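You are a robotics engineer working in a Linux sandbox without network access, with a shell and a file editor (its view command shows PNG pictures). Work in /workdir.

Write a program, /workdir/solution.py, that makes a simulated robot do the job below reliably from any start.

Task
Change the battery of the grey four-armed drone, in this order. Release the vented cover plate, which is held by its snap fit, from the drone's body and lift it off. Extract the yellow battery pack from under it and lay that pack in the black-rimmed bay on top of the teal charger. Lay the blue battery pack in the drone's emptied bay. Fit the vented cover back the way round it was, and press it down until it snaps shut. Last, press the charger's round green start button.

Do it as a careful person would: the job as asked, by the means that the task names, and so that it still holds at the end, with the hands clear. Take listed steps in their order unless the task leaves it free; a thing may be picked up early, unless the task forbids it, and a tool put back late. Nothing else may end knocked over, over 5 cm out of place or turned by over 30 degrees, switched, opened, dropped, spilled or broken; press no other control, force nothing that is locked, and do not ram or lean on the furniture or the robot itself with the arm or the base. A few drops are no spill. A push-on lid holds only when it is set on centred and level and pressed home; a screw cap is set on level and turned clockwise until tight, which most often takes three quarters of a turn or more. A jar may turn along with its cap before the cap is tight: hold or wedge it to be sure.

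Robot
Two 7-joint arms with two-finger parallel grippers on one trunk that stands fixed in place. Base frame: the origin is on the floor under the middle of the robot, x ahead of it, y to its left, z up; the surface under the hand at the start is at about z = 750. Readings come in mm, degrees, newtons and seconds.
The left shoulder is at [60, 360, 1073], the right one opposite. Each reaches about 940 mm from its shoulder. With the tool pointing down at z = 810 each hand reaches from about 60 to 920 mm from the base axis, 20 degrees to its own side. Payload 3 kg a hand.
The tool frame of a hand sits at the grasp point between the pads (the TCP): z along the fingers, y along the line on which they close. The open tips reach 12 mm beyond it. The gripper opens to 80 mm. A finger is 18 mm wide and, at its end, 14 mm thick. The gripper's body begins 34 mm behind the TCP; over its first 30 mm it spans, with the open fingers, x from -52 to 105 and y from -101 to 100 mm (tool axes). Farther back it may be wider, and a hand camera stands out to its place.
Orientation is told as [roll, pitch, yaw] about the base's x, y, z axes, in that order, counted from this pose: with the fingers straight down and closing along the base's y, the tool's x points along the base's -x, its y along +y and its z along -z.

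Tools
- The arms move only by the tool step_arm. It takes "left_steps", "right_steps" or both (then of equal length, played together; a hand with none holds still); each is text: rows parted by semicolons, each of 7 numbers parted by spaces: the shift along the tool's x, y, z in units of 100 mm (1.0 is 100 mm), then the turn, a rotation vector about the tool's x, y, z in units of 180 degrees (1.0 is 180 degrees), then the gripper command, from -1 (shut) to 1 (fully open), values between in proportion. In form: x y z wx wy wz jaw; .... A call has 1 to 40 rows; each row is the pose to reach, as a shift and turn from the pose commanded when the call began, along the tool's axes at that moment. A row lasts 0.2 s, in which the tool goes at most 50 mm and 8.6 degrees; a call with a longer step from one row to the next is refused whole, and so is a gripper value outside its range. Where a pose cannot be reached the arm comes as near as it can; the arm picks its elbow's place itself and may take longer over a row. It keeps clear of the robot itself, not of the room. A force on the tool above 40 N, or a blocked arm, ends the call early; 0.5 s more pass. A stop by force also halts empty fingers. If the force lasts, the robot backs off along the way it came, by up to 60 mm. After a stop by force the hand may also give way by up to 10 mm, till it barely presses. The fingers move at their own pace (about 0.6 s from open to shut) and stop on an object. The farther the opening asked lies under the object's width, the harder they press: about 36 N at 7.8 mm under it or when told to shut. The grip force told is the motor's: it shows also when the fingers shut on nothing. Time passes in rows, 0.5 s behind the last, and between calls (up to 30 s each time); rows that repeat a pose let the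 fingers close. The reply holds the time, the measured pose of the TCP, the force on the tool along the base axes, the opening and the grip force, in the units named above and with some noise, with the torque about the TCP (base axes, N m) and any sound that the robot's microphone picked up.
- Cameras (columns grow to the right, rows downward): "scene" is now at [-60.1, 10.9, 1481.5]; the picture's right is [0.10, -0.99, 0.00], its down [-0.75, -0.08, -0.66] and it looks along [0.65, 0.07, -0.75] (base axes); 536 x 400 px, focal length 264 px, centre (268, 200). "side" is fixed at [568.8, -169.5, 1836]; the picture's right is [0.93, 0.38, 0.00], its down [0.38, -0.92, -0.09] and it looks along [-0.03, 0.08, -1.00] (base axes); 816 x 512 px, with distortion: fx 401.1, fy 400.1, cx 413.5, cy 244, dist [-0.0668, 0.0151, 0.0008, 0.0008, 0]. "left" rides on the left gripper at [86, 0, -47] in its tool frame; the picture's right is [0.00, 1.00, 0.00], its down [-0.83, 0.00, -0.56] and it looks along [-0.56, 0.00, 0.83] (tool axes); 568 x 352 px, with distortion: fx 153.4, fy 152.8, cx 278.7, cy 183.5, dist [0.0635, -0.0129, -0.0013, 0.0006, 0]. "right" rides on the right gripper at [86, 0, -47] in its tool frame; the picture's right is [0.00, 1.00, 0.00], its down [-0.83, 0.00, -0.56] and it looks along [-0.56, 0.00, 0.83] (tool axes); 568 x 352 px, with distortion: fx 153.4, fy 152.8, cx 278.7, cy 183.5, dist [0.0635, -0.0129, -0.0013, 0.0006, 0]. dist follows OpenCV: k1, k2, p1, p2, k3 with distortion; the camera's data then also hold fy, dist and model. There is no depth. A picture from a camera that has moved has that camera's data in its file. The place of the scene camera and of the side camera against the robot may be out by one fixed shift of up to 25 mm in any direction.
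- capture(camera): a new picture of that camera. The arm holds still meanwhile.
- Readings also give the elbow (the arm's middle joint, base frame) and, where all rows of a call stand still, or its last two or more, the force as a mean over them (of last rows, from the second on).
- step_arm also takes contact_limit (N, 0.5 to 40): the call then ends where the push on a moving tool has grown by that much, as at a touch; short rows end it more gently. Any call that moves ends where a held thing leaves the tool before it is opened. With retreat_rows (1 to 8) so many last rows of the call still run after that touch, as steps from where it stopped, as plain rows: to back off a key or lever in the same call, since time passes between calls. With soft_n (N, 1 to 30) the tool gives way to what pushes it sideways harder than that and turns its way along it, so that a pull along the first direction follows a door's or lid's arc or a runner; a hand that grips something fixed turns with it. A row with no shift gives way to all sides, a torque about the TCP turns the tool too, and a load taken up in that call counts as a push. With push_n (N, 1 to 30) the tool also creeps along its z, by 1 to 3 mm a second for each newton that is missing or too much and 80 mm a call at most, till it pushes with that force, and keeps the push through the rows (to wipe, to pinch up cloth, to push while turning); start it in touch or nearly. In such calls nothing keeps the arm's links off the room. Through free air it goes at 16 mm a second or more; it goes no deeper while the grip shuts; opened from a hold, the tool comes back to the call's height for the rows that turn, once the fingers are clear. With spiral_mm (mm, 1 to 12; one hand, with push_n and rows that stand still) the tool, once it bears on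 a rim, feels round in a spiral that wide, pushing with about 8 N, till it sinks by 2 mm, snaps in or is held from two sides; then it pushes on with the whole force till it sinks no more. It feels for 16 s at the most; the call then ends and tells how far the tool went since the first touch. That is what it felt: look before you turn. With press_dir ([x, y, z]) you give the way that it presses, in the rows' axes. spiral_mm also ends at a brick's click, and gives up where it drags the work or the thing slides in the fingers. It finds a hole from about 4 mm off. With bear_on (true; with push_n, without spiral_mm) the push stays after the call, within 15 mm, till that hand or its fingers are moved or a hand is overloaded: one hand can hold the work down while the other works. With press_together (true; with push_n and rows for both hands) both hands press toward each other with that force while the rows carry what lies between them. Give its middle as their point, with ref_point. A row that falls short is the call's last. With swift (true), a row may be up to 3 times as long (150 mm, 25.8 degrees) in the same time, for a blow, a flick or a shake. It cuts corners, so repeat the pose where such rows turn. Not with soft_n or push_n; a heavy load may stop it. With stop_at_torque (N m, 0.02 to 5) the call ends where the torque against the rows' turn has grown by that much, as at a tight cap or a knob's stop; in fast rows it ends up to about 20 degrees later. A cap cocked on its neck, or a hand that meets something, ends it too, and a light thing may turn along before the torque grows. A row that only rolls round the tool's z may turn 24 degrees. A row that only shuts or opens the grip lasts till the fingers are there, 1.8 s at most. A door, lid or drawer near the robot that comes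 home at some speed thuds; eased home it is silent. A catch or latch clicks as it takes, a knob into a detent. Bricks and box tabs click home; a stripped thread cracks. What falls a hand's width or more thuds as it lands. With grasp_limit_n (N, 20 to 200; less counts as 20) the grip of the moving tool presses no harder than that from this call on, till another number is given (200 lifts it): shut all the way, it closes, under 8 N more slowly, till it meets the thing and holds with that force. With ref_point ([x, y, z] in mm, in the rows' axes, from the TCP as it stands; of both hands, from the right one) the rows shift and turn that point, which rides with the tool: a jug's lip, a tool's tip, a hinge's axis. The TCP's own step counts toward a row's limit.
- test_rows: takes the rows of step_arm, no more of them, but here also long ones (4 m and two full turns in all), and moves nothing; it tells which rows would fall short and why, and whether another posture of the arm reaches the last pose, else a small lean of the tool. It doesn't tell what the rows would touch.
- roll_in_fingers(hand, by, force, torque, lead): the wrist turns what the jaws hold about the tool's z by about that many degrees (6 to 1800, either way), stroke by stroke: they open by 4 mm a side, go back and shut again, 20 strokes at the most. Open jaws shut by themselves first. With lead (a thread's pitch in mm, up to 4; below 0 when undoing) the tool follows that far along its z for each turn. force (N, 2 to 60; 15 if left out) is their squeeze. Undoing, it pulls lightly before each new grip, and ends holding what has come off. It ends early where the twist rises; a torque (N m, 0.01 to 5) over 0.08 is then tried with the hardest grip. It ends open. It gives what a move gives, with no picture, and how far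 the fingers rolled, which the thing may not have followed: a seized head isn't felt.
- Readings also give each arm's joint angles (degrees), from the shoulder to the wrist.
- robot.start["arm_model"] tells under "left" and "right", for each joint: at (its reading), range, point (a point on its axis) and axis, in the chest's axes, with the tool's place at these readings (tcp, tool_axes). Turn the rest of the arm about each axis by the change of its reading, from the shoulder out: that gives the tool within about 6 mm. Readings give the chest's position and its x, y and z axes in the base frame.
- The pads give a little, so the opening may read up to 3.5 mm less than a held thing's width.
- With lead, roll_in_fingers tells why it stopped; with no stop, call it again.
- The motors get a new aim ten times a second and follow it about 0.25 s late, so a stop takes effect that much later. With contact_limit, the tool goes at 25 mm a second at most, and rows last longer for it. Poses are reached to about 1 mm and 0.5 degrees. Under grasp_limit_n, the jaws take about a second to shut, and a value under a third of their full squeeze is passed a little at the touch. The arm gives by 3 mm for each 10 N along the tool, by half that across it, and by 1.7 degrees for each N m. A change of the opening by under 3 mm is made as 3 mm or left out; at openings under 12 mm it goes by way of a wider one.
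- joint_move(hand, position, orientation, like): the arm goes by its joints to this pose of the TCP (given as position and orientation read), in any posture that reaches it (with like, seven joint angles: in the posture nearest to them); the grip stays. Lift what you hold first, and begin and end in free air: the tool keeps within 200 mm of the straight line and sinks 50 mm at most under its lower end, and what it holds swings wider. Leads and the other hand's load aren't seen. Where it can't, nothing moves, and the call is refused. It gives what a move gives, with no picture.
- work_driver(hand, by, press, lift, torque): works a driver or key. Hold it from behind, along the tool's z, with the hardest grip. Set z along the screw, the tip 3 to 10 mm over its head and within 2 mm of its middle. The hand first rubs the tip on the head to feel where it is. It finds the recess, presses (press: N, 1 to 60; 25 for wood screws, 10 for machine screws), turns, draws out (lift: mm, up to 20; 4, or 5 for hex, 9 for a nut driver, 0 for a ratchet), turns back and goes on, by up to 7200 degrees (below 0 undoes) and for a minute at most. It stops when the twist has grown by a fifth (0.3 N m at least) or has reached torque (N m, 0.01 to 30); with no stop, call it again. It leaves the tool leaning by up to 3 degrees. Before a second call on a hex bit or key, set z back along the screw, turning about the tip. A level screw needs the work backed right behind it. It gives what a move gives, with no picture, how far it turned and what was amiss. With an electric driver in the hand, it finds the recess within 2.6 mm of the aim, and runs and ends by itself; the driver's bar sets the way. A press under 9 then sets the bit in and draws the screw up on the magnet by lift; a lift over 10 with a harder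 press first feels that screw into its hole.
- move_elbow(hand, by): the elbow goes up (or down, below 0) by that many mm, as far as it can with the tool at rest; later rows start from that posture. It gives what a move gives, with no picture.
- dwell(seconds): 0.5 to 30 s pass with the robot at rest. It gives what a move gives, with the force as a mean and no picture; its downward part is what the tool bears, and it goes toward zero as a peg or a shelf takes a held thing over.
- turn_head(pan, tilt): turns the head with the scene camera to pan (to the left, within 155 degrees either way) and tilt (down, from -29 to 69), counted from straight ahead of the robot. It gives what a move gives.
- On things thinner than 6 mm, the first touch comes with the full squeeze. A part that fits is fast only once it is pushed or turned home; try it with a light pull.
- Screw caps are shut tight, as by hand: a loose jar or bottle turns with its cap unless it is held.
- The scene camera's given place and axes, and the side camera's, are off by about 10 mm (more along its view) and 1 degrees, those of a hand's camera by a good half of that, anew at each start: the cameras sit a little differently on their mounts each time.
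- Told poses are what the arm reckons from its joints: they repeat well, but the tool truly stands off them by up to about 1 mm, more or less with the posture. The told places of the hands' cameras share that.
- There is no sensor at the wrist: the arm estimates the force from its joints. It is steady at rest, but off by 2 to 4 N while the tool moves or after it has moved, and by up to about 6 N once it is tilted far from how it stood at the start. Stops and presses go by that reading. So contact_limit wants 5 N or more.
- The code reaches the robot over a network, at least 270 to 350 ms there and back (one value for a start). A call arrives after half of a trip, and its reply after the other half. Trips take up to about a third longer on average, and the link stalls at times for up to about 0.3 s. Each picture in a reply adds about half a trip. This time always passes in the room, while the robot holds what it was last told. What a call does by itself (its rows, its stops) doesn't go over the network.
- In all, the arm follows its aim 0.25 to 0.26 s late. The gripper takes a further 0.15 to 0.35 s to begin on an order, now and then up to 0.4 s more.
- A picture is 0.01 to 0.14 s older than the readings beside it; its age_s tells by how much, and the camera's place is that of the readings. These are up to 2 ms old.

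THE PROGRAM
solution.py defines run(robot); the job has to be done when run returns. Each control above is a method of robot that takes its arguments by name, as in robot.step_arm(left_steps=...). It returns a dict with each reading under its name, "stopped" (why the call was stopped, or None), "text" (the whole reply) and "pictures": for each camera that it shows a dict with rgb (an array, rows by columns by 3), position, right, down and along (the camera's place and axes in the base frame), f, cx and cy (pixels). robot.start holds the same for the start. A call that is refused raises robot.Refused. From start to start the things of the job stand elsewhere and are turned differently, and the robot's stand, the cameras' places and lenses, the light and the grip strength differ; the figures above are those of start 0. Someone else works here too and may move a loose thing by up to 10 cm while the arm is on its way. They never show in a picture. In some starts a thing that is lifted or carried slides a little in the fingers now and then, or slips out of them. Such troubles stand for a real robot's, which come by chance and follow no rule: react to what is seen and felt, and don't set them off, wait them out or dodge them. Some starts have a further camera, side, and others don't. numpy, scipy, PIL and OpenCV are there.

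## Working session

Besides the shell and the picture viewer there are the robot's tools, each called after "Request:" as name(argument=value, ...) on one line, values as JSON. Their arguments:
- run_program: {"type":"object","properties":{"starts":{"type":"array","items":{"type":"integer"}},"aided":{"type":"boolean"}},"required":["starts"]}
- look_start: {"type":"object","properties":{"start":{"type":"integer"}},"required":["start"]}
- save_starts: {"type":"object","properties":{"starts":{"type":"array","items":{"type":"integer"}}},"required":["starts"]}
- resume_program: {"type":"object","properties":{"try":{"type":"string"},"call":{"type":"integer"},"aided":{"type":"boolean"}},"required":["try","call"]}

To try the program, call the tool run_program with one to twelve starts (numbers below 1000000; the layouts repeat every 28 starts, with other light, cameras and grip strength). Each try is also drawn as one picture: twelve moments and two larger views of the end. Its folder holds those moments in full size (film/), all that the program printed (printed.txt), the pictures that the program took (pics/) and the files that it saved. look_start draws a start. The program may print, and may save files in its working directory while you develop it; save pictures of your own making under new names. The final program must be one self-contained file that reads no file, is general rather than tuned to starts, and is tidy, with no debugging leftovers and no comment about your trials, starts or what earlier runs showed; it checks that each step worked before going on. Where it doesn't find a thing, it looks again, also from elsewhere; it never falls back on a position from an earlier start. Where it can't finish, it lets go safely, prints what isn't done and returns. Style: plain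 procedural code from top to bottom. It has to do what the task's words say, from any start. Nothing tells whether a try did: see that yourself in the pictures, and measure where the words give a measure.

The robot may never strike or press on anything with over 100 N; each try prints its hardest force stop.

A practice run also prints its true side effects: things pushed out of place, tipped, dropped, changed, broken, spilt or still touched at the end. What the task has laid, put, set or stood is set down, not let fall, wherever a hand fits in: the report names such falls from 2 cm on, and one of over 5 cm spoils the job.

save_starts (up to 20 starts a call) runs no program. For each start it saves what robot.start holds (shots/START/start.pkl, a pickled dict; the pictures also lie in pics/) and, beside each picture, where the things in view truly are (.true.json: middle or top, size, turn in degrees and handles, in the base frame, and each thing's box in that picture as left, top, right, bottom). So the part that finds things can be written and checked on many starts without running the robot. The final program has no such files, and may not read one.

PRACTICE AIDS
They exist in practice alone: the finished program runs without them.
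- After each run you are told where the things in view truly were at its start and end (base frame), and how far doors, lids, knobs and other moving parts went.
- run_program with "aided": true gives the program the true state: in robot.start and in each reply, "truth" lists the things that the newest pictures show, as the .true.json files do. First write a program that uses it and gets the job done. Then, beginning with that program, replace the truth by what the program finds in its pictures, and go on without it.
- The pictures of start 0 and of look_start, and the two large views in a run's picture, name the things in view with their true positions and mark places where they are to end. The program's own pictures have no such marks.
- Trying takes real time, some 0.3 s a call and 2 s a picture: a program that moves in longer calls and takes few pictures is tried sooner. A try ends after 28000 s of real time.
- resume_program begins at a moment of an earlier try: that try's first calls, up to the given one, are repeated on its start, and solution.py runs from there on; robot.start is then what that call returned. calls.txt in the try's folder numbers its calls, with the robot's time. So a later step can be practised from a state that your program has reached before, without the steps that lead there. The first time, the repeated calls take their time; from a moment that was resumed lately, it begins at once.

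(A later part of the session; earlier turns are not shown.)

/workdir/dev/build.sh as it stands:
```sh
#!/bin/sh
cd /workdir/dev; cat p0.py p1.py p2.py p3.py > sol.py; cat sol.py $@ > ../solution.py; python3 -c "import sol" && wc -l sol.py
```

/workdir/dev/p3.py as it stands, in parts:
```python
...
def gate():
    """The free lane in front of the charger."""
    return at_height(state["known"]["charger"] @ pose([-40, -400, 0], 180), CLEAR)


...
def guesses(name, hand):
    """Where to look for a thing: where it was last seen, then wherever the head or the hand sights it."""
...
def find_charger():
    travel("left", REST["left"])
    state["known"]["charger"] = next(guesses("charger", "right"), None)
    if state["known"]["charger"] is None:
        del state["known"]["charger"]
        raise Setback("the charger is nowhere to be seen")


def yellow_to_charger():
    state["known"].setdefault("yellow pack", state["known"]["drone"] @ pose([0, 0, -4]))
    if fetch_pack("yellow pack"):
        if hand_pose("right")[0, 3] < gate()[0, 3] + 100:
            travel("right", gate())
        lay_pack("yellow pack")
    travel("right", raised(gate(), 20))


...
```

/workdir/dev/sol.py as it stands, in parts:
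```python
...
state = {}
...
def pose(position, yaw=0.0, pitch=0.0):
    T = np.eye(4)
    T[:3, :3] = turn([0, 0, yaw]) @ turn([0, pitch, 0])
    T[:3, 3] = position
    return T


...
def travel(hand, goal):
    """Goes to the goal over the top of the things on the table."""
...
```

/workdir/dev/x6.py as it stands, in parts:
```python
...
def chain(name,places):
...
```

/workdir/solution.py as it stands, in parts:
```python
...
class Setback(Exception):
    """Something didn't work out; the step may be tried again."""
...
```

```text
truly, at the end (base frame, mm): drone frame middle [364.0, 187.0, 780.0], turned -90.0 degrees; yellow battery pack middle [811.0, -344.0, 790.0], turned -90.0 degrees; charger bay top [812.0, -344.0, 780.0], turned -90.0 degrees; blue battery pack middle [363.0, 169.0, 763.0], turned -102.0 degrees; charger start button middle [746.0, -420.0, 782.0], slid to -0.0 (shut 0.0, open 2.0); brushless motor middle [498.0, -332.0, 762.0], turned -70.0 degrees; brushless motor middle [512.0, -381.0, 762.0], turned -25.0 degrees; brushless motor middle [549.0, -334.0, 762.0], turned 60.0 degrees; brushless motor middle [531.0, -426.0, 762.0], turned -170.0 degrees; orange propeller middle [505.0, -475.0, 753.0], turned -62.0 degrees; steel parts dish middle [638.0, -400.0, 771.0], turned -90.0 degrees; insulating tape middle [632.0, -225.0, 759.0], turned -90.0 degrees; spare drone shell middle [422.0, 489.0, 765.0], turned -90.0 degrees; orange propeller middle [523.0, -523.0, 753.0], turned 13.0 degrees; nylon belt pouch middle [526.0, 435.0, 766.0], turned -56.0 degrees; usb stick middle [593.0, -505.0, 754.0], turned -75.0 degrees
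truly, parts that move: charger start button slides from 0 (shut) to 2 (open) mm: -0 at the start, -0 to 1.3 on the way, -0 at the end; right alt key slides from 0 (shut) to 1 (open) mm: -0 at the start, -0 to -0 on the way, -0 at the end; comma key slides from 0 (shut) to 1 (open) mm: -0 at the start, -0 to -0 on the way, -0 at the end; dot key slides from 0 (shut) to 1 (open) mm: -0 at the start, -0 to -0 on the way, -0 at the end; letter m key slides from 0 (shut) to 1 (open) mm: -0 at the start, -0 to -0 on the way, -0 at the end; letter l key slides from 0 (shut) to 1 (open) mm: -0 at the start, -0 to -0 on the way, -0 at the end; slash key slides from 0 (shut) to 1 (open) mm: -0 at the start, -0 to -0 on the way, -0 at the end; letter k key slides from 0 (shut) to 1 (open) mm: -0 at the start, -0 to -0 on the way, -0 at the end
The battery is changed and the charger started.

start 81: the program ran to its end; ended at 262 s after 166 calls; force stops 0; side effects: none; picture: runs/052_start81/film.png
truly, at the start (base frame, mm): drone frame middle [365.0, 187.0, 780.0], turned -90.0 degrees; yellow battery pack middle [365.0, 169.0, 790.0], turned -90.0 degrees; charger bay top [812.0, -344.0, 780.0], turned -90.0 degrees; blue battery pack middle [446.0, -208.0, 760.0], turned -126.0 degrees; drone battery bay top [365.0, 169.0, 753.0], turned -102.0 degrees; charger start button middle [746.0, -420.0, 782.0], slid to -0.0 (shut 0.0, open 2.0); desktop computer middle [823.0, 87.0, 1091.0], turned -88.0 degrees; lid middle [729.0, 343.0, 848.0], turned -115.0 degrees; pocket notebook middle [749.0, 309.0, 821.0], turned -88.0 degrees; computer power button middle [785.0, 21.0, 897.0], slid to -0.0 (shut 0.0, open 2.0); flux bottle middle [729.0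, 343.0, 801.0], turned -115.0 degrees; f three key middle [656.0, 227.0, 760.0], slid to -0.0 (shut 0.0, open 1.0); f two key middle [655.0, 246.0, 760.0], slid to -0.0 (shut 0.0, open 1.0); three key middle [634.0, 239.0, 759.0], slid to -0.0 (shut 0.0, open 1.0); f four key middle [656.0, 209.0, 760.0], slid to -0.0 (shut 0.0, open 1.0); four key middle [635.0, 221.0, 759.0], slid to -0.0 (shut 0.0, open 1.0)
truly, at the end (base frame, mm): drone frame middle [364.0, 186.0, 780.0], turned -89.0 degrees; yellow battery pack middle [813.0, -343.0, 790.0], turned -90.0 degrees; charger bay top [812.0, -344.0, 780.0], turned -90.0 degrees; blue battery pack middle [364.0, 168.0, 763.0], turned -101.0 degrees; drone battery bay top [364.0, 169.0, 753.0], turned -102.0 degrees; charger start button middle [746.0, -420.0, 782.0], slid to -0.0 (shut 0.0, open 2.0); brushless motor middle [498.0, -332.0, 762.0], turned -70.0 degrees; brushless motor middle [512.0, -381.0, 762.0], turned -25.0 degrees; brushless motor middle [549.0, -334.0, 762.0], turned 60.0 degrees; brushless motor middle [531.0, -426.0, 762.0], turned -170.0 degrees; orange propeller middle [505.0, -475.0, 753.0], turned -62.0 degrees; steel parts dish middle [638.0, -400.0, 771.0], turned -90.0 degrees; insulating tape middle [632.0, -225.0, 759.0], turned -90.0 degrees; red printed clip middle [430.0, 485.0, 763.0], turned -90.0 degrees; spare drone shell middle [422.0, 489.0, 765.0], turned -90.0 degrees; grey printed clip middle [414.0, 503.0, 762.0], turned -90.0 degrees
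truly, parts that move: charger start button slides from 0 (shut) to 2 (open) mm: -0 at the start, -0 to 1.4 on the way, -0 at the end; computer power button slides from 0 (shut) to 2 (open) mm: -0 at the start, -0 to -0 on the way, -0 at the end; f three key slides from 0 (shut) to 1 (open) mm: -0 at the start, -0 to -0 on the way, -0 at the end; f two key slides from 0 (shut) to 1 (open) mm: -0 at the start, -0 to -0 on the way, -0 at the end; three key slides from 0 (shut) to 1 (open) mm: -0 at the start, -0 to -0 on the way, -0 at the end; f four key slides from 0 (shut) to 1 (open) mm: -0 at the start, -0 to -0 on the way, -0 at the end; four key slides from 0 (shut) to 1 (open) mm: -0 at the start, -0 to -0 on the way, -0 at the end; pouch flap turns from 93 (shut) to 0 (open) degrees: -0 at the start, -0 to -0 on the way, -0 at the end
The battery is changed and the charger started.

start 82: the program ran to its end; ended at 265 s after 162 calls; force stops 0; side effects: none; picture: runs/052_start82/film.png
truly, at the start (base frame, mm): drone frame middle [415.0, 187.0, 780.0], turned -90.0 degrees; yellow battery pack middle [415.0, 169.0, 790.0], turned -90.0 degrees; charger bay top [862.0, -344.0, 780.0], turned -90.0 degrees; blue battery pack middle [381.0, -210.0, 760.0], turned 68.0 degrees; drone battery bay top [415.0, 169.0, 753.0], turned -102.0 degrees; charger start button middle [796.0, -420.0, 782.0], slid to -0.0 (shut 0.0, open 2.0); brushless motor middle [548.0, -332.0, 762.0], turned -70.0 degrees; vented cover middle [419.0, 171.0, 796.0], turned -90.0 degrees; brushless motor middle [562.0, -381.0, 762.0], turned -25.0 degrees; brushless motor middle [599.0, -334.0, 762.0], turned 60.0 degrees; brushless motor middle [581.0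, -426.0, 762.0], turned -170.0 degrees; right alt key middle [617.0, 98.0, 755.0], slid to -0.0 (shut 0.0, open 1.0); menu key middle [618.0, 73.0, 755.0], slid to -0.0 (shut 0.0, open 1.0); orange propeller middle [555.0, -475.0, 753.0], turned -62.0 degrees; right control key middle [619.0, 48.0, 755.0], slid to -0.0 (shut 0.0, open 1.0); left arrow key middle [620.0, 18.0, 755.0], slid to -0.0 (shut 0.0, open 1.0)
truly, at the end (base frame, mm): drone frame middle [413.0, 186.0, 780.0], turned -89.0 degrees; yellow battery pack middle [862.0, -344.0, 790.0], turned -90.0 degrees; charger bay top [862.0, -344.0, 780.0], turned -90.0 degrees; blue battery pack middle [414.0, 170.0, 763.0], turned -102.0 degrees; charger start button middle [796.0, -420.0, 782.0], slid to -0.0 (shut 0.0, open 2.0); brushless motor middle [548.0, -332.0, 762.0], turned -70.0 degrees; brushless motor middle [562.0, -381.0, 762.0], turned -25.0 degrees; brushless motor middle [599.0, -334.0, 762.0], turned 60.0 degrees; brushless motor middle [581.0, -426.0, 762.0], turned -170.0 degrees; orange propeller middle [555.0, -475.0, 753.0], turned -62.0 degrees; steel parts dish middle [688.0, -400.0, 771.0], turned -90.0 degrees; insulating tape middle [682.0, -225.0, 759.0], turned -90.0 degrees; printed socket block middle [448.0, 515.0, 767.0], turned -90.0 degrees; spare drone shell middle [471.0, 490.0, 765.0], turned -90.0 degrees; red printed clip middle [480.0, 485.0, 763.0], turned -90.0 degrees; grey printed clip middle [464.0, 503.0, 762.0], turned -90.0 degrees
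truly, parts that move: charger start button slides from 0 (shut) to 2 (open) mm: -0 at the start, -0 to 1.5 on the way, -0 at the end; right alt key slides from 0 (shut) to 1 (open) mm: -0 at the start, -0 to -0 on the way, -0 at the end; menu key slides from 0 (shut) to 1 (open) mm: -0 at the start, -0 to -0 on the way, -0 at the end; right control key slides from 0 (shut) to 1 (open) mm: -0 at the start, -0 to -0 on the way, -0 at the end; left arrow key slides from 0 (shut) to 1 (open) mm: -0 at the start, -0 to -0 on the way, -0 at the end; space key slides from 0 (shut) to 1 (open) mm: -0 at the start, -0 to -0 on the way, -0 at the end; left alt key slides from 0 (shut) to 1 (open) mm: -0 at the start, -0 to -0 on the way, -0 at the end; letter b key slides from 0 (shut) to 1 (open) mm: -0 at the start, -0 to -0 on the way, -0 at the end
The battery is changed and the charger started.

start 83: the program ran to its end; ended at 262 s after 164 calls; force stops 0; side effects: none; picture: runs/052_start83/film.png
truly, at the start (base frame, mm): drone frame middle [365.0, 187.0, 780.0], turned -90.0 degrees; yellow battery pack middle [365.0, 169.0, 790.0], turned -90.0 degrees; charger bay top [812.0, -344.0, 780.0], turned -90.0 degrees; blue battery pack middle [450.0, -182.0, 760.0], turned 70.0 degrees; drone battery bay top [365.0, 169.0, 753.0], turned -102.0 degrees; charger start button middle [746.0, -420.0, 782.0], slid to -0.0 (shut 0.0, open 2.0); desktop computer middle [823.0, 87.0, 1091.0], turned -88.0 degrees; computer power button middle [785.0, 21.0, 897.0], slid to -0.0 (shut 0.0, open 2.0); letter i key middle [620.0, 137.0, 758.0], slid to -0.0 (shut 0.0, open 1.0); letter u key middle [619.0, 156.0, 758.0], slid to -0.0 (shut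 0.0, open 1.0); letter j key middle [601.0, 150.0, 757.0], slid to -0.0 (shut 0.0, open 1.0); eight key middle [637.0, 147.0, 759.0], slid to -0.0 (shut 0.0, open 1.0); letter k key middle [602.0, 132.0, 757.0], slid to -0.0 (shut 0.0, open 1.0); nine key middle [638.0, 129.0, 759.0], slid to -0.0 (shut 0.0, open 1.0); seven key middle [637.0, 165.0, 759.0], slid to -0.0 (shut 0.0, open 1.0); letter o key middle [620.0, 119.0, 758.0], slid to -0.0 (shut 0.0, open 1.0)
truly, at the end (base frame, mm): drone frame middle [365.0, 186.0, 780.0], turned -89.0 degrees; yellow battery pack middle [812.0, -344.0, 790.0], turned -90.0 degrees; charger bay top [812.0, -344.0, 780.0], turned -90.0 degrees; blue battery pack middle [366.0, 170.0, 763.0], turned -102.0 degrees; charger start button middle [746.0, -420.0, 782.0], slid to -0.0 (shut 0.0, open 2.0); brushless motor middle [498.0, -332.0, 762.0], turned -70.0 degrees; brushless motor middle [512.0, -381.0, 762.0], turned -25.0 degrees; brushless motor middle [549.0, -334.0, 762.0], turned 60.0 degrees; brushless motor middle [531.0, -426.0, 762.0], turned -170.0 degrees; orange propeller middle [505.0, -475.0, 753.0], turned -62.0 degrees; steel parts dish middle [638.0, -400.0, 771.0], turned -90.0 degrees; insulating tape middle [632.0, -225.0, 759.0], turned -90.0 degrees; spare drone shell middle [422.0, 489.0, 765.0], turned -90.0 degrees; orange propeller middle [523.0, -523.0, 753.0], turned 13.0 degrees; nylon belt pouch middle [526.0, 435.0, 766.0], turned -56.0 degrees; wireless mouse middle [614.0, -143.0, 765.0], turned -87.0 degrees
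truly, parts that move: charger start button slides from 0 (shut) to 2 (open) mm: -0 at the start, -0 to 1.8 on the way, -0 at the end; computer power button slides from 0 (shut) to 2 (open) mm: -0 at the start, -0 to -0 on the way, -0 at the end; letter i key slides from 0 (shut) to 1 (open) mm: -0 at the start, -0 to -0 on the way, -0 at the end; letter u key slides from 0 (shut) to 1 (open) mm: -0 at the start, -0 to -0 on the way, -0 at the end; letter j key slides from 0 (shut) to 1 (open) mm: -0 at the start, -0 to -0 on the way, -0 at the end; eight key slides from 0 (shut) to 1 (open) mm: -0 at the start, -0 to -0 on the way, -0 at the end; letter k key slides from 0 (shut) to 1 (open) mm: -0 at the start, -0 to -0 on the way, -0 at the end; nine key slides from 0 (shut) to 1 (open) mm: -0 at the start, -0 to -0 on the way, -0 at the end
The battery is changed and the charger started.

start 84: the program ran to its end; ended at 270 s after 180 calls; force stops 0; side effects: none; picture: runs/052_start84/film.png
truly, at the start (base frame, mm): drone frame middle [415.0, 187.0, 780.0], turned -90.0 degrees; yellow battery pack middle [415.0, 169.0, 790.0], turned -90.0 degrees; charger bay top [862.0, -344.0, 780.0], turned -90.0 degrees; blue battery pack middle [359.0, -134.0, 760.0], turned 113.0 degrees; drone battery bay top [415.0, 169.0, 753.0], turned -102.0 degrees; charger start button middle [796.0, -420.0, 782.0], slid to -0.0 (shut 0.0, open 2.0); desktop computer middle [873.0, 87.0, 1091.0], turned -88.0 degrees; brushless motor middle [548.0, -332.0, 762.0], turned -70.0 degrees; lid middle [779.0, 343.0, 848.0], turned -115.0 degrees; pocket notebook middle [799.0, 309.0, 821.0], turned -88.0 degrees; computer power button middle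 [835.0, 21.0, 897.0], slid to -0.0 (shut 0.0, open 2.0); brushless motor middle [599.0, -334.0, 762.0], turned 60.0 degrees; five key middle [685.0, 202.0, 759.0], slid to -0.0 (shut 0.0, open 1.0); six key middle [686.0, 184.0, 759.0], slid to -0.0 (shut 0.0, open 1.0); letter t key middle [668.0, 192.0, 758.0], slid to -0.0 (shut 0.0, open 1.0); letter r key middle [667.0, 211.0, 758.0], slid to -0.0 (shut 0.0, open 1.0)
truly, at the end (base frame, mm): drone frame middle [414.0, 186.0, 780.0], turned -90.0 degrees; yellow battery pack middle [862.0, -343.0, 790.0], turned -90.0 degrees; charger bay top [862.0, -344.0, 780.0], turned -90.0 degrees; blue battery pack middle [413.0, 168.0, 763.0], turned -103.0 degrees; drone battery bay top [414.0, 168.0, 753.0], turned -102.0 degrees; charger start button middle [796.0, -420.0, 782.0], slid to -0.0 (shut 0.0, open 2.0); brushless motor middle [548.0, -332.0, 762.0], turned -70.0 degrees; brushless motor middle [562.0, -381.0, 762.0], turned -25.0 degrees; brushless motor middle [599.0, -334.0, 762.0], turned 60.0 degrees; brushless motor middle [581.0, -426.0, 762.0], turned -170.0 degrees; orange propeller middle [555.0, -475.0, 753.0], turned -62.0 degrees; steel parts dish middle [688.0, -400.0, 771.0], turned -90.0 degrees; insulating tape middle [682.0, -225.0, 759.0], turned -90.0 degrees; printed socket block middle [448.0, 515.0, 767.0], turned -90.0 degrees; spare drone shell middle [472.0, 489.0, 765.0], turned -90.0 degrees; red printed clip middle [480.0, 485.0, 763.0], turned -90.0 degrees
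truly, parts that move: charger start button slides from 0 (shut) to 2 (open) mm: -0 at the start, -0 to 1.4 on the way, -0 at the end; computer power button slides from 0 (shut) to 2 (open) mm: -0 at the start, -0 to -0 on the way, -0 at the end; five key slides from 0 (shut) to 1 (open) mm: -0 at the start, -0 to -0 on the way, -0 at the end; six key slides from 0 (shut) to 1 (open) mm: -0 at the start, -0 to -0 on the way, -0 at the end; letter t key slides from 0 (shut) to 1 (open) mm: -0 at the start, -0 to -0 on the way, -0 at the end; letter r key slides from 0 (shut) to 1 (open) mm: -0 at the start, -0 to -0 on the way, -0 at the end; space key slides from 0 (shut) to 1 (open) mm: -0 at the start, -0 to -0 on the way, -0 at the end; left alt key slides from 0 (shut) to 1 (open) mm: -0 at the start, -0 to -0 on the way, -0 at the end
The battery is changed and the charger started.

start 85: the program ran to its end; ended at 263 s after 175 calls; force stops 0; side effects: none; picture: runs/052_start85/film.png
truly, at the start (base frame, mm): drone frame middle [415.0, 187.0, 780.0], turned -90.0 degrees; yellow battery pack middle [415.0, 169.0, 790.0], turned -90.0 degrees; charger bay top [862.0, -344.0, 780.0], turned -90.0 degrees; blue battery pack middle [413.0, -232.0, 760.0], turned -125.0 degrees; drone battery bay top [415.0, 169.0, 753.0], turned -102.0 degrees; charger start button middle [796.0, -420.0, 782.0], slid to -0.0 (shut 0.0, open 2.0); brushless motor middle [548.0, -332.0, 762.0], turned -70.0 degrees; brushless motor middle [562.0, -381.0, 762.0], turned -25.0 degrees; desktop computer middle [873.0, 87.0, 1091.0], turned -88.0 degrees; brushless motor middle [599.0, -334.0, 762.0], turned 60.0 degrees; letter b key middle [632.0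, 177.0, 756.0], slid to -0.0 (shut 0.0, open 1.0); letter g key middle [650.0, 187.0, 757.0], slid to -0.0 (shut 0.0, open 1.0); letter h key middle [651.0, 169.0, 757.0], slid to -0.0 (shut 0.0, open 1.0); letter v key middle [632.0, 196.0, 756.0], slid to -0.0 (shut 0.0, open 1.0); letter n key middle [633.0, 159.0, 756.0], slid to -0.0 (shut 0.0, open 1.0); space key middle [615.0, 167.0, 755.0], slid to -0.0 (shut 0.0, open 1.0)
truly, at the end (base frame, mm): drone frame middle [413.0, 186.0, 780.0], turned -89.0 degrees; yellow battery pack middle [862.0, -344.0, 790.0], turned -90.0 degrees; charger bay top [862.0, -344.0, 780.0], turned -90.0 degrees; blue battery pack middle [414.0, 168.0, 763.0], turned -102.0 degrees; drone battery bay top [414.0, 169.0, 753.0], turned -101.0 degrees; charger start button middle [796.0, -420.0, 782.0], slid to -0.0 (shut 0.0, open 2.0); brushless motor middle [548.0, -332.0, 762.0], turned -70.0 degrees; brushless motor middle [562.0, -381.0, 762.0], turned -25.0 degrees; brushless motor middle [599.0, -334.0, 762.0], turned 60.0 degrees; brushless motor middle [581.0, -426.0, 762.0], turned -170.0 degrees; orange propeller middle [555.0, -475.0, 753.0], turned -62.0 degrees; steel parts dish middle [688.0, -400.0, 771.0], turned -90.0 degrees; insulating tape middle [682.0, -225.0, 759.0], turned -90.0 degrees; printed socket block middle [448.0, 515.0, 767.0], turned -90.0 degrees; spare drone shell middle [472.0, 489.0, 765.0], turned -90.0 degrees; red printed clip middle [480.0, 485.0, 763.0], turned -90.0 degrees
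truly, parts that move: charger start button slides from 0 (shut) to 2 (open) mm: -0 at the start, -0 to 1.6 on the way, -0 at the end; letter b key slides from 0 (shut) to 1 (open) mm: -0 at the start, -0 to -0 on the way, -0 at the end; letter g key slides from 0 (shut) to 1 (open) mm: -0 at the start, -0 to -0 on the way, -0 at the end; letter h key slides from 0 (shut) to 1 (open) mm: -0 at the start, -0 to -0 on the way, -0 at the end; letter v key slides from 0 (shut) to 1 (open) mm: -0 at the start, -0 to -0 on the way, -0 at the end; letter n key slides from 0 (shut) to 1 (open) mm: -0 at the start, -0 to -0 on the way, -0 at the end; space key slides from 0 (shut) to 1 (open) mm: -0 at the start, -0 to -0 on the way, -0 at the end; left alt key slides from 0 (shut) to 1 (open) mm: -0 at the start, -0 to -0 on the way, -0 at the end
The battery is changed and the charger started.

start 86: the program ran to its end; ended at 272 s after 176 calls; force stops 0; side effects: none; picture: runs/052_start86/film.png
truly, at the start (base frame, mm): drone frame middle [365.0, 137.0, 780.0], turned -90.0 degrees; yellow battery pack middle [365.0, 119.0, 790.0], turned -90.0 degrees; charger bay top [812.0, -394.0, 780.0], turned -90.0 degrees; blue battery pack middle [435.0, -47.0, 760.0], turned -41.0 degrees; charger start button middle [746.0, -470.0, 782.0], slid to -0.0 (shut 0.0, open 2.0); desktop computer middle [823.0, 38.0, 1091.0], turned -88.0 degrees; lid middle [728.0, 293.0, 848.0], turned -115.0 degrees; brushless motor middle [498.0, -382.0, 762.0], turned -70.0 degrees; brushless motor middle [549.0, -384.0, 762.0], turned 60.0 degrees; brushless motor middle [512.0, -431.0, 762.0], turned -25.0 degrees; pocket notebook middle [749.0, 259.0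, 821.0], turned -88.0 degrees; computer power button middle [785.0, -29.0, 897.0], slid to -0.0 (shut 0.0, open 2.0); five key middle [635.0, 152.0, 759.0], slid to -0.0 (shut 0.0, open 1.0); four key middle [634.0, 171.0, 759.0], slid to -0.0 (shut 0.0, open 1.0); letter r key middle [617.0, 161.0, 758.0], slid to -0.0 (shut 0.0, open 1.0); letter t key middle [618.0, 143.0, 758.0], slid to -0.0 (shut 0.0, open 1.0)
truly, at the end (base frame, mm): drone frame middle [363.0, 137.0, 780.0], turned -89.0 degrees; yellow battery pack middle [812.0, -394.0, 790.0], turned -91.0 degrees; charger bay top [812.0, -394.0, 780.0], turned -90.0 degrees; blue battery pack middle [363.0, 119.0, 763.0], turned -101.0 degrees; drone battery bay top [363.0, 120.0, 753.0], turned -101.0 degrees; charger start button middle [746.0, -470.0, 782.0], slid to -0.0 (shut 0.0, open 2.0); brushless motor middle [498.0, -382.0, 762.0], turned -70.0 degrees; brushless motor middle [512.0, -431.0, 762.0], turned -25.0 degrees; brushless motor middle [549.0, -384.0, 762.0], turned 60.0 degrees; brushless motor middle [531.0, -476.0, 762.0], turned -170.0 degrees; orange propeller middle [505.0, -525.0, 753.0], turned -62.0 degrees; steel parts dish middle [638.0, -450.0, 771.0], turned -90.0 degrees; insulating tape middle [632.0, -275.0, 759.0], turned -90.0 degrees; printed socket block middle [398.0, 465.0, 767.0], turned -90.0 degrees; red printed clip middle [430.0, 435.0, 763.0], turned -90.0 degrees; spare drone shell middle [421.0, 440.0, 765.0], turned -90.0 degrees
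truly, parts that move: charger start button slides from 0 (shut) to 2 (open) mm: -0 at the start, -0 to 1.4 on the way, -0 at the end; computer power button slides from 0 (shut) to 2 (open) mm: -0 at the start, -0 to -0 on the way, -0 at the end; five key slides from 0 (shut) to 1 (open) mm: -0 at the start, -0 to -0 on the way, -0 at the end; four key slides from 0 (shut) to 1 (open) mm: -0 at the start, -0 to -0 on the way, -0 at the end; letter r key slides from 0 (shut) to 1 (open) mm: -0 at the start, -0 to -0 on the way, -0 at the end; letter t key slides from 0 (shut) to 1 (open) mm: -0 at the start, -0 to -0 on the way, -0 at the end; space key slides from 0 (shut) to 1 (open) mm: -0 at the start, -0 to -0 on the way, -0 at the end; left alt key slides from 0 (shut) to 1 (open) mm: -0 at the start, -0 to -0 on the way, -0 at the end
The battery is changed and the charger started.

start 87: the program ran to its end; ended at 330 s after 202 calls; force stops 0; side effects: none; picture: runs/052_start87/film.png
truly, at the start (base frame, mm): drone frame middle [365.0, 187.0, 780.0], turned -90.0 degrees; yellow battery pack middle [365.0, 169.0, 790.0], turned -90.0 degrees; charger bay top [812.0, -344.0, 780.0], turned -90.0 degrees; blue battery pack middle [232.0, -300.0, 760.0], turned 2.0 degrees; drone battery bay top [365.0, 169.0, 753.0], turned -102.0 degrees; charger start button middle [746.0, -420.0, 782.0], slid to -0.0 (shut 0.0, open 2.0); vented cover middle [369.0, 170.0, 796.0], turned -90.0 degrees; brushless motor middle [498.0, -332.0, 762.0], turned -70.0 degrees; brushless motor middle [512.0, -381.0, 762.0], turned -25.0 degrees; brushless motor middle [549.0, -334.0, 762.0], turned 60.0 degrees; right control key middle [569.0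, 48.0, 755.0], slid to -0.0 (shut 0.0, open 1.0); menu key middle [568.0, 73.0, 755.0], slid to -0.0 (shut 0.0, open 1.0); left arrow key middle [570.0, 18.0, 755.0], slid to -0.0 (shut 0.0, open 1.0); right alt key middle [567.0, 98.0, 755.0], slid to -0.0 (shut 0.0, open 1.0); down arrow key middle [571.0, 0.0, 755.0], slid to -0.0 (shut 0.0, open 1.0); right shift key middle [587.0, 55.0, 756.0], slid to -0.0 (shut 0.0, open 1.0)
truly, at the end (base frame, mm): drone frame middle [366.0, 186.0, 780.0], turned -89.0 degrees; yellow battery pack middle [811.0, -344.0, 790.0], turned -90.0 degrees; charger bay top [812.0, -344.0, 780.0], turned -90.0 degrees; blue battery pack middle [366.0, 167.0, 763.0], turned -102.0 degrees; charger start button middle [746.0, -420.0, 782.0], slid to -0.0 (shut 0.0, open 2.0); brushless motor middle [498.0, -332.0, 762.0], turned -70.0 degrees; brushless motor middle [512.0, -381.0, 762.0], turned -25.0 degrees; brushless motor middle [549.0, -334.0, 762.0], turned 60.0 degrees; brushless motor middle [531.0, -426.0, 762.0], turned -170.0 degrees; orange propeller middle [505.0, -475.0, 753.0], turned -62.0 degrees; steel parts dish middle [638.0, -400.0, 771.0], turned -90.0 degrees; insulating tape middle [632.0, -225.0, 759.0], turned -90.0 degrees; red printed clip middle [430.0, 485.0, 763.0], turned -90.0 degrees; spare drone shell middle [422.0, 489.0, 765.0], turned -90.0 degrees; grey printed clip middle [414.0, 503.0, 762.0], turned -90.0 degrees; printed socket block middle [398.0, 515.0, 767.0], turned -90.0 degrees
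truly, parts that move: charger start button slides from 0 (shut) to 2 (open) mm: -0 at the start, -0 to 1.2 on the way, -0 at the end; right control key slides from 0 (shut) to 1 (open) mm: -0 at the start, -0 to -0 on the way, -0 at the end; menu key slides from 0 (shut) to 1 (open) mm: -0 at the start, -0 to -0 on the way, -0 at the end; left arrow key slides from 0 (shut) to 1 (open) mm: -0 at the start, -0 to -0 on the way, -0 at the end; right alt key slides from 0 (shut) to 1 (open) mm: -0 at the start, -0 to -0 on the way, -0 at the end; down arrow key slides from 0 (shut) to 1 (open) mm: -0 at the start, -0 to -0 on the way, -0 at the end; right shift key slides from 0 (shut) to 1 (open) mm: -0 at the start, -0 to -0 on the way, -0 at the end; pouch flap turns from 93 (shut) to 0 (open) degrees: -0 at the start, -0 to -0 on the way, -0 at the end
Trying to lay the blue pack in the drone: the blue pack slipped out of the fingers.
Trying to lay the blue pack in the drone: the blue pack slipped out of the fingers.
The battery is changed and the charger started.

start 88: the program ran to its end; ended at 310 s after 198 calls; force stops 0; side effects: none; picture: runs/052_start88/film.png
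truly, at the start (base frame, mm): drone frame middle [415.0, 137.0, 780.0], turned -90.0 degrees; yellow battery pack middle [415.0, 119.0, 790.0], turned -90.0 degrees; charger bay top [862.0, -394.0, 780.0], turned -90.0 degrees; blue battery pack middle [286.0, -154.0, 760.0], turned 27.0 degrees; drone battery bay top [415.0, 119.0, 753.0], turned -102.0 degrees; charger start button middle [796.0, -470.0, 782.0], slid to -0.0 (shut 0.0, open 2.0); desktop computer middle [873.0, 37.0, 1091.0], turned -88.0 degrees; lid middle [779.0, 293.0, 848.0], turned -115.0 degrees; letter f key middle [649.0, 156.0, 757.0], slid to -0.0 (shut 0.0, open 1.0); letter g key middle [650.0, 137.0, 757.0], slid to -0.0 (shut 0.0, open 1.0); letter r key middle [667.0, 161.0, 758.0], slid to -0.0 (shut 0.0, open 1.0); letter t key middle [668.0, 142.0, 758.0], slid to -0.0 (shut 0.0, open 1.0); letter d key middle [648.0, 174.0, 757.0], slid to -0.0 (shut 0.0, open 1.0); letter v key middle [632.0, 146.0, 756.0], slid to -0.0 (shut 0.0, open 1.0); letter c key middle [631.0, 164.0, 756.0], slid to -0.0 (shut 0.0, open 1.0); letter e key middle [666.0, 179.0, 758.0], slid to -0.0 (shut 0.0, open 1.0)
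truly, at the end (base frame, mm): drone frame middle [413.0, 137.0, 780.0], turned -90.0 degrees; yellow battery pack middle [862.0, -395.0, 790.0], turned -90.0 degrees; charger bay top [862.0, -394.0, 780.0], turned -90.0 degrees; blue battery pack middle [413.0, 121.0, 763.0], turned -102.0 degrees; drone battery bay top [413.0, 119.0, 753.0], turned -102.0 degrees; charger start button middle [796.0, -470.0, 782.0], slid to -0.0 (shut 0.0, open 2.0); brushless motor middle [548.0, -382.0, 762.0], turned -70.0 degrees; brushless motor middle [562.0, -431.0, 762.0], turned -25.0 degrees; brushless motor middle [599.0, -384.0, 762.0], turned 60.0 degrees; brushless motor middle [581.0, -476.0, 762.0], turned -170.0 degrees; orange propeller middle [555.0, -525.0, 753.0], turned -62.0 degrees; steel parts dish middle [688.0, -450.0, 771.0], turned -90.0 degrees; insulating tape middle [682.0, -275.0, 759.0], turned -90.0 degrees; printed socket block middle [448.0, 465.0, 767.0], turned -90.0 degrees; red printed clip middle [480.0, 435.0, 763.0], turned -90.0 degrees; spare drone shell middle [472.0, 439.0, 765.0], turned -90.0 degrees
truly, parts that move: charger start button slides from 0 (shut) to 2 (open) mm: -0 at the start, -0 to 1.7 on the way, -0 at the end; letter f key slides from 0 (shut) to 1 (open) mm: -0 at the start, -0 to -0 on the way, -0 at the end; letter g key slides from 0 (shut) to 1 (open) mm: -0 at the start, -0 to -0 on the way, -0 at the end; letter r key slides from 0 (shut) to 1 (open) mm: -0 at the start, -0 to -0 on the way, -0 at the end; letter t key slides from 0 (shut) to 1 (open) mm: -0 at the start, -0 to -0 on the way, -0 at the end; letter d key slides from 0 (shut) to 1 (open) mm: -0 at the start, -0 to -0 on the way, -0 at the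 end; letter v key slides from 0 (shut) to 1 (open) mm: -0 at the start, -0 to -0 on the way, -0 at the end; letter c key slides from 0 (shut) to 1 (open) mm: -0 at the start, -0 to -0 on the way, -0 at the end
The battery is changed and the charger started.
```

```bash
cd /workdir; cat dev/x6.py dev/x7.py dev/res.py; python3 dev/c.py 052 77 '== lay the yellow' 60; ls start0/pics
```

```text
def truth_of(n):
    r=state['robot'].capture(camera='scene'); t={x['name']:x for x in r['truth']}.get(n) or TRUTH[n]
    return pose([*t['centre'][:2],770],t['yaw'])
def get(name):
    for k in range(3):
        try: return fetch_pack(name)
        except Setback as e: NOTES.append('!! %s'%e); print('   ',e)
    raise Setback('gave up')
def drop(name,T,pitch=0):
    g=T@np.linalg.inv(state['load']['right'][1]); g=pose(g[:3,3],yaw_of(g))
    if abs(wrist_twist('right',g))>135: g=g@pose([0,0,0],180)
    travel('right',at_height(g,CLEAR))
    if pitch: move('right',shifted(at_height(g,CLEAR-25),[0,0,0,pitch,0,0]))
    jaws('right',32)
    state['known'][name]=at_height(T,770)
def chain(name,places):
    get(name)
    for k,(T,*a) in enumerate(places):
        try: drop(name,T,*a)
        except Setback as e: print('drop:',e)
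        NOTES.append('== drop %d'%k); c=COUNT[0]; n=len(LOG)
        r=get(name); t=LOG[n]['truth'].get(name.split()[0]+' battery pack')
        print('drop',k,t['centre'],t['yaw'],t['tilt'],'->',r,COUNT[0]-c,'calls')
        if not r: break
def experiment():
    D=state['known']['drone']
    try: chain('blue pack',[(D@pose([65,60,0],30),),(D@pose([85,-50,0],0),),(D@pose([95,-5,0],60),),(D@pose([25,3,0],5),),(D@pose([12,4,0],25),),(D@pose([-20,0,0],0),)])
    except Setback as e: print(e)
"""res.py run call [exp.py]: builds a solution that resumes with the state saved at that step"""
import pickle,glob,sys,base64,os
S=pickle.load(open(glob.glob('/workdir/runs/'+sys.argv[1])[0]+'/snap.pkl','rb')); print(sorted(S))
call=int(sys.argv[2])
notes=open('/workdir/runs/'+sys.argv[1]+'/notes.txt').read().split('\n')
words=[l[3:].rsplit(' @',1)[0] for l in notes if l.startswith('== ') and l.endswith('@%d'%call)][-1]
src='''
_SAVED=pickle.loads(__import__('base64').b64decode(%r)); COUNT[0]=%d; _WORDS=%r
def tr(tag):
    r=state['robot'].capture(camera='left'); t={x['name']:x for x in r.get('truth',[])}; R=state['reading']
    print(tag,'L',R['left_position'][2],R['left_force'],R['left_opening'],'R',R['right_position'][2],R['right_force'],R['right_opening'],state['sounds'],(R['stopped'] or '')[:16],'|',*[(t[n]['tilt'],t[n]['foot_top_z']) for n in ('drone frame','vented cover') if n in t])
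def experiment():
    work(STEPS[[w for w,_ in STEPS].index(_WORDS):])
def _run(robot):
    state.update(_SAVED,robot=robot,reading=robot.start); experiment()
'''%(base64.b64encode(S[call]),call,words)
open('/workdir/dev/_res.py','w').write(src)
os.system('/workdir/dev/build.sh dbg.py _res.py '+' '.join(sys.argv[3:]))
== lay the yellow pack in the charger @64
65 R 435 -151 874.1|0 0 100  o45.9  
67 R 364 169 840.6|-0 0 78  o45.9  
68 right #11 y[364,169,790] -90 t0 b[342,-260,760] -178 t0 d[365,169,753] -102 t v[385,395,806] -92 t0
 (yellow pack) -> 1.28 [364.9 168.7 800.3 0. -0. -90.2] 1.3s
70 R 366 169 840.1|-0 -0 90  o45.9  
71 right #12
 (yellow pack) -> 1.45 [364.8 168.3 800.3 -0. -0. -90.2] 0.6s
72 R 364 168 831.3|-0 -0 90  o45.9  
73 right #13
 (yellow pack) -> 1.38 [364.7 168.7 800.3 -0. -0. -90.3] 1.1s
74 R 366 168 831.2|0 0 89  o45.9  
75 R 365 169 832.5|-0 -0 90  o45.9  
76 R 364 169 801.5|0 0 90  o45.9  
77 R 364 169 800.4|0 0 90  o25.4  
78 R 364 168 832.2|0 -0 125  o25.4  
80 R 376 -140 832.0|0 -0 102  o0.0  held thing left the tool; t
!! the yellow pack slipped out of the fingers
== lay the yellow pack in the charger @80
81 R 377 -140 832.0|0 0 102  o46.2  
83 right #14 y[375,-89,760] -73 t0
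 (yellow pack) -> 1.47 [375.7 -89.4 770.3 -0. -0. -72.9] 1.6s
85 R 376 -90 831.9|0 0 107  o46.2  
86 right #15
 (yellow pack) -> 1.35 [376.1 -89.1 770.3 -0. -0. -72.8] 0.9s
87 R 376 -88 801.1|-0 -0 108  o46.2  
88 right #16
 (yellow pack) -> 1.44 [375.9 -89.2 770.3 -0. -0. -72.9] 0.2s
89 R 376 -90 802.5|-0 -0 107  o46.2  
90 R 376 -89 801.3|0 0 107  o46.2  
91 R 376 -90 770.9|0 0 107  o46.2  
92 R 376 -90 771.1|0 -0 107  o25.4  
93 R 376 -89 827.9|-0 -0 107  o0.0  held thing left the tool; t
!! the yellow pack slipped out of the fingers
== lay the yellow pack in the charger @93
94 R 376 -90 828.0|0 -0 107  o46.2  
95 R 376 -89 831.1|0 -0 107  o46.2  
97 right #17 y[376,-89,760] -73 t0
 (yellow pack) -> 1.33 [376.5 -89.4 770.3 -0. -0. -73.1] 1.9s
98 R 376 -89 801.9|-0 0 107  o46.2  
99 right #18
 (yellow pack) -> 1.47 [376.3 -89.5 770.3 -0. -0. -73.2] 0.3s
100 R 377 -90 801.9|-0 0 107  o46.2  
101 R 376 -90 800.8|0 -0 107  o46.2  
102 R 376 -90 772.2|0 0 107  o46.2  
103 R 376 -90 772.0|0 0 107  o25.4  
104 R 376 -90 831.6|0 0 107  o25.4  
106 R 380 -298 832.6|0 -0 90  o25.4  
108 R 751 -300 855.0|0 0 90  o25.4  
109 right #19 y[751,-298,843] -90 t0
 (charger) -> 1.41 [ 811.9 -345. 780.4 0. -0.1 -90.2] 2.4s
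111 R 782 -304 855.3|0 -0 90  o25.4  
112 right #20 y[782,-303,843] -90 t0
 (charger) -> 1.36 [ 812.2 -344.9 780.3 -0. -0.2 -90. ] 0.3s
 pack_in_hand() -> [ 0.2 -0.1 -1.5 0. 0.4 -179.9] 0.2s
113 R 812 -346 827.9|-0 1 90  o25.4  
114 right #21 y[812,-344,816] -90 t1
 (charger) -> 1.04 [ 812.2 -345.2 778.9 0.1 -0.4 -90.2] 0.4s
 pack_in_hand() -> [ 0.2 -0.1 -1.4 -0. 0.4 -179.9] 0.2s
115 R 812 -344 816.5|-0 0 90  o25.4  
000_left.json
000_left.png
000_right.json
000_right.png
000_scene.json
000_scene.png
000_side.json
000_side.png
```

View /workdir/start0/pics/000_side.png

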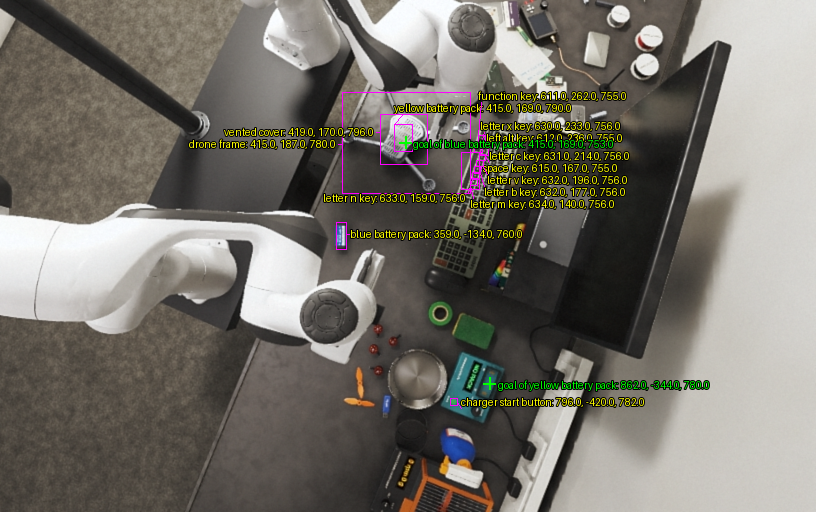

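```bash
cd /workdir/dev; python3 - <<'EOF'
s=open('p3.py').read()
s=s.replace('''            travel("right", gate())
''','''            travel("right", gate() @ pose([45, 0, 0]))
''')
open('p3.py','w').write(s)
EOF
cat > x7.py <<'EOF'
def experiment():
    state['known']['yellow pack']=state['known']['drone']@pose([0,0,-4])
    try: chain('yellow pack',[(pose([x,y,770],-90),) for x,y in ((498,-269),(549,-276),(590,-281),(632,-286),(680,-292),(725,-297))])
    except Setback as e: print(e)
EOF
grep '^== lay the yellow' ../runs/052_start80/notes.txt; python3 res.py 052_start80 $(grep -m1 '^== lay the yellow' ../runs/052_start80/notes.txt | sed 's/.*@//') x6.py x7.py
```

```text
== lay the yellow pack in the charger @59
1151 sol.py
[0, 3, 31, 59, 89, 116, 143, 159]
```

Request:
resume_program(try="052_start80", call=59, aided=true)

```text
start 80: the program ran to its end; ended at 383 s after 127 calls; force stops 0; side effects: drone frame/cap is still touched; pack was dropped, not set down; yellow battery pack was let fall 6 cm into its place; picture: runs/053_start80/film.png
truly, at the start (base frame, mm): drone frame middle [365.0, 187.0, 780.0], turned -90.0 degrees; yellow battery pack middle [365.0, 169.0, 790.0], turned -90.0 degrees; charger bay top [812.0, -344.0, 780.0], turned -90.0 degrees; blue battery pack middle [408.0, -126.0, 760.0], turned -99.0 degrees; drone battery bay top [365.0, 169.0, 753.0], turned -102.0 degrees; charger start button middle [746.0, -420.0, 782.0], slid to -0.0 (shut 0.0, open 2.0); right alt key middle [567.0, 98.0, 755.0], slid to -0.0 (shut 0.0, open 1.0); comma key middle [584.0, 122.0, 756.0], slid to -0.0 (shut 0.0, open 1.0); dot key middle [585.0, 104.0, 756.0], slid to -0.0 (shut 0.0, open 1.0); letter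 m key middle [584.0, 140.0, 756.0], slid to -0.0 (shut 0.0, open 1.0); letter l key middle [603.0, 113.0, 757.0], slid to -0.0 (shut 0.0, open 1.0); slash key middle [586.0, 85.0, 756.0], slid to -0.0 (shut 0.0, open 1.0); letter k key middle [602.0, 132.0, 757.0], slid to -0.0 (shut 0.0, open 1.0); semicolon key middle [603.0, 95.0, 757.0], slid to -0.0 (shut 0.0, open 1.0); menu key middle [568.0, 73.0, 755.0], slid to -0.0 (shut 0.0, open 1.0); letter n key middle [583.0, 159.0, 756.0], slid to -0.0 (shut 0.0, open 1.0)
truly, at the end (base frame, mm): drone frame middle [364.0, 187.0, 780.0], turned -90.0 degrees; yellow battery pack middle [665.0, -283.0, 763.0], turned -80.0 degrees; charger bay top [812.0, -344.0, 780.0], turned -90.0 degrees; blue battery pack middle [408.0, -126.0, 760.0], turned -99.0 degrees; drone battery bay top [364.0, 170.0, 753.0], turned -102.0 degrees; charger start button middle [746.0, -420.0, 782.0], slid to -0.0 (shut 0.0, open 2.0); vented cover middle [385.0, 393.0, 804.0], turned -91.0 degrees; insulating tape middle [631.0, -224.0, 759.0], turned -91.0 degrees; sponge middle [730.0, -235.0, 766.0]; steel parts dish middle [633.0, -403.0, 771.0], turned -85.0 degrees; mouse menu button middle [640.0, -153.0, 767.0], slid to -0.0 (shut 0.0, open 1.0); brushless motor middle [549.0, -334.0, 762.0], turned 60.0 degrees; spare drone shell middle [422.0, 489.0, 765.0], turned -90.0 degrees; red printed clip middle [430.0, 485.0, 763.0], turned -90.0 degrees; battery charger middle [780.0, -370.0, 769.0], turned -90.0 degrees; grey printed clip middle [414.0, 503.0, 762.0], turned -90.0 degrees
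truly, parts that move: charger start button slides from 0 (shut) to 2 (open) mm: -0 at the start, -0 to -0 on the way, -0 at the end; right alt key slides from 0 (shut) to 1 (open) mm: -0 at the start, -0 to -0 on the way, -0 at the end; comma key slides from 0 (shut) to 1 (open) mm: -0 at the start, -0 to -0 on the way, -0 at the end; dot key slides from 0 (shut) to 1 (open) mm: -0 at the start, -0 to -0 on the way, -0 at the end; letter m key slides from 0 (shut) to 1 (open) mm: -0 at the start, -0 to -0 on the way, -0 at the end; letter l key slides from 0 (shut) to 1 (open) mm: -0 at the start, -0 to -0 on the way, -0 at the end; slash key slides from 0 (shut) to 1 (open) mm: -0 at the start, -0 to -0 on the way, -0 at the end; letter k key slides from 0 (shut) to 1 (open) mm: -0 at the start, -0 to -0 on the way, -0 at the end
drop 0 [502.0, -269.0, 760.0] -89.0 0 -> True 11 calls
drop 1 [547.0, -277.0, 760.0] -90.0 0 -> True 10 calls
drop 2 [590.0, -282.0, 760.0] -90.0 0 -> True 9 calls
drop 3 [632.0, -277.0, 772.0] -89.0 21 -> True 32 calls
    there is no room for the fingers round the yellow pack
    there is no room for the fingers round the yellow pack
    there is no room for the fingers round the yellow pack
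gave up
```

```bash
cd /workdir/dev; python3 - <<'EOF'
s=open('p3.py').read()
s=s.replace('''    state["known"]["charger"] = next(guesses("charger", "right"), None)
    if state["known"]["charger"] is None:
        del state["known"]["charger"]
        raise Setback("the charger is nowhere to be seen")
''','''    charger = next(guesses("charger", "right"), None)
    if charger is None:
        raise Setback("the charger is nowhere to be seen")
    state["known"]["charger"] = charger
''')
open('p3.py','w').write(s)
EOF
./build.sh; cd ..; python3 -m pyflakes solution.py 2>&1 | head; grep -n "open(\|pickle\|truth\|DEBUG" solution.py; awk 'length>150' solution.py | wc -l; python3 - <<'EOF'
import ast,re
src=open('/workdir/solution.py').read(); t=ast.parse(src)
names=[n.name for n in t.body if isinstance(n,ast.FunctionDef)]+[x.id for n in t.body if isinstance(n,ast.Assign) for y in n.targets for x in ast.walk(y) if isinstance(x,ast.Name)]
print([n for n in names if len(re.findall(r'\b'+n+r'\b',src))<2])
EOF
cp solution.py dev/final_a.py
```

```text
1151 sol.py
python3.13: No module named pyflakes
0
[]
```

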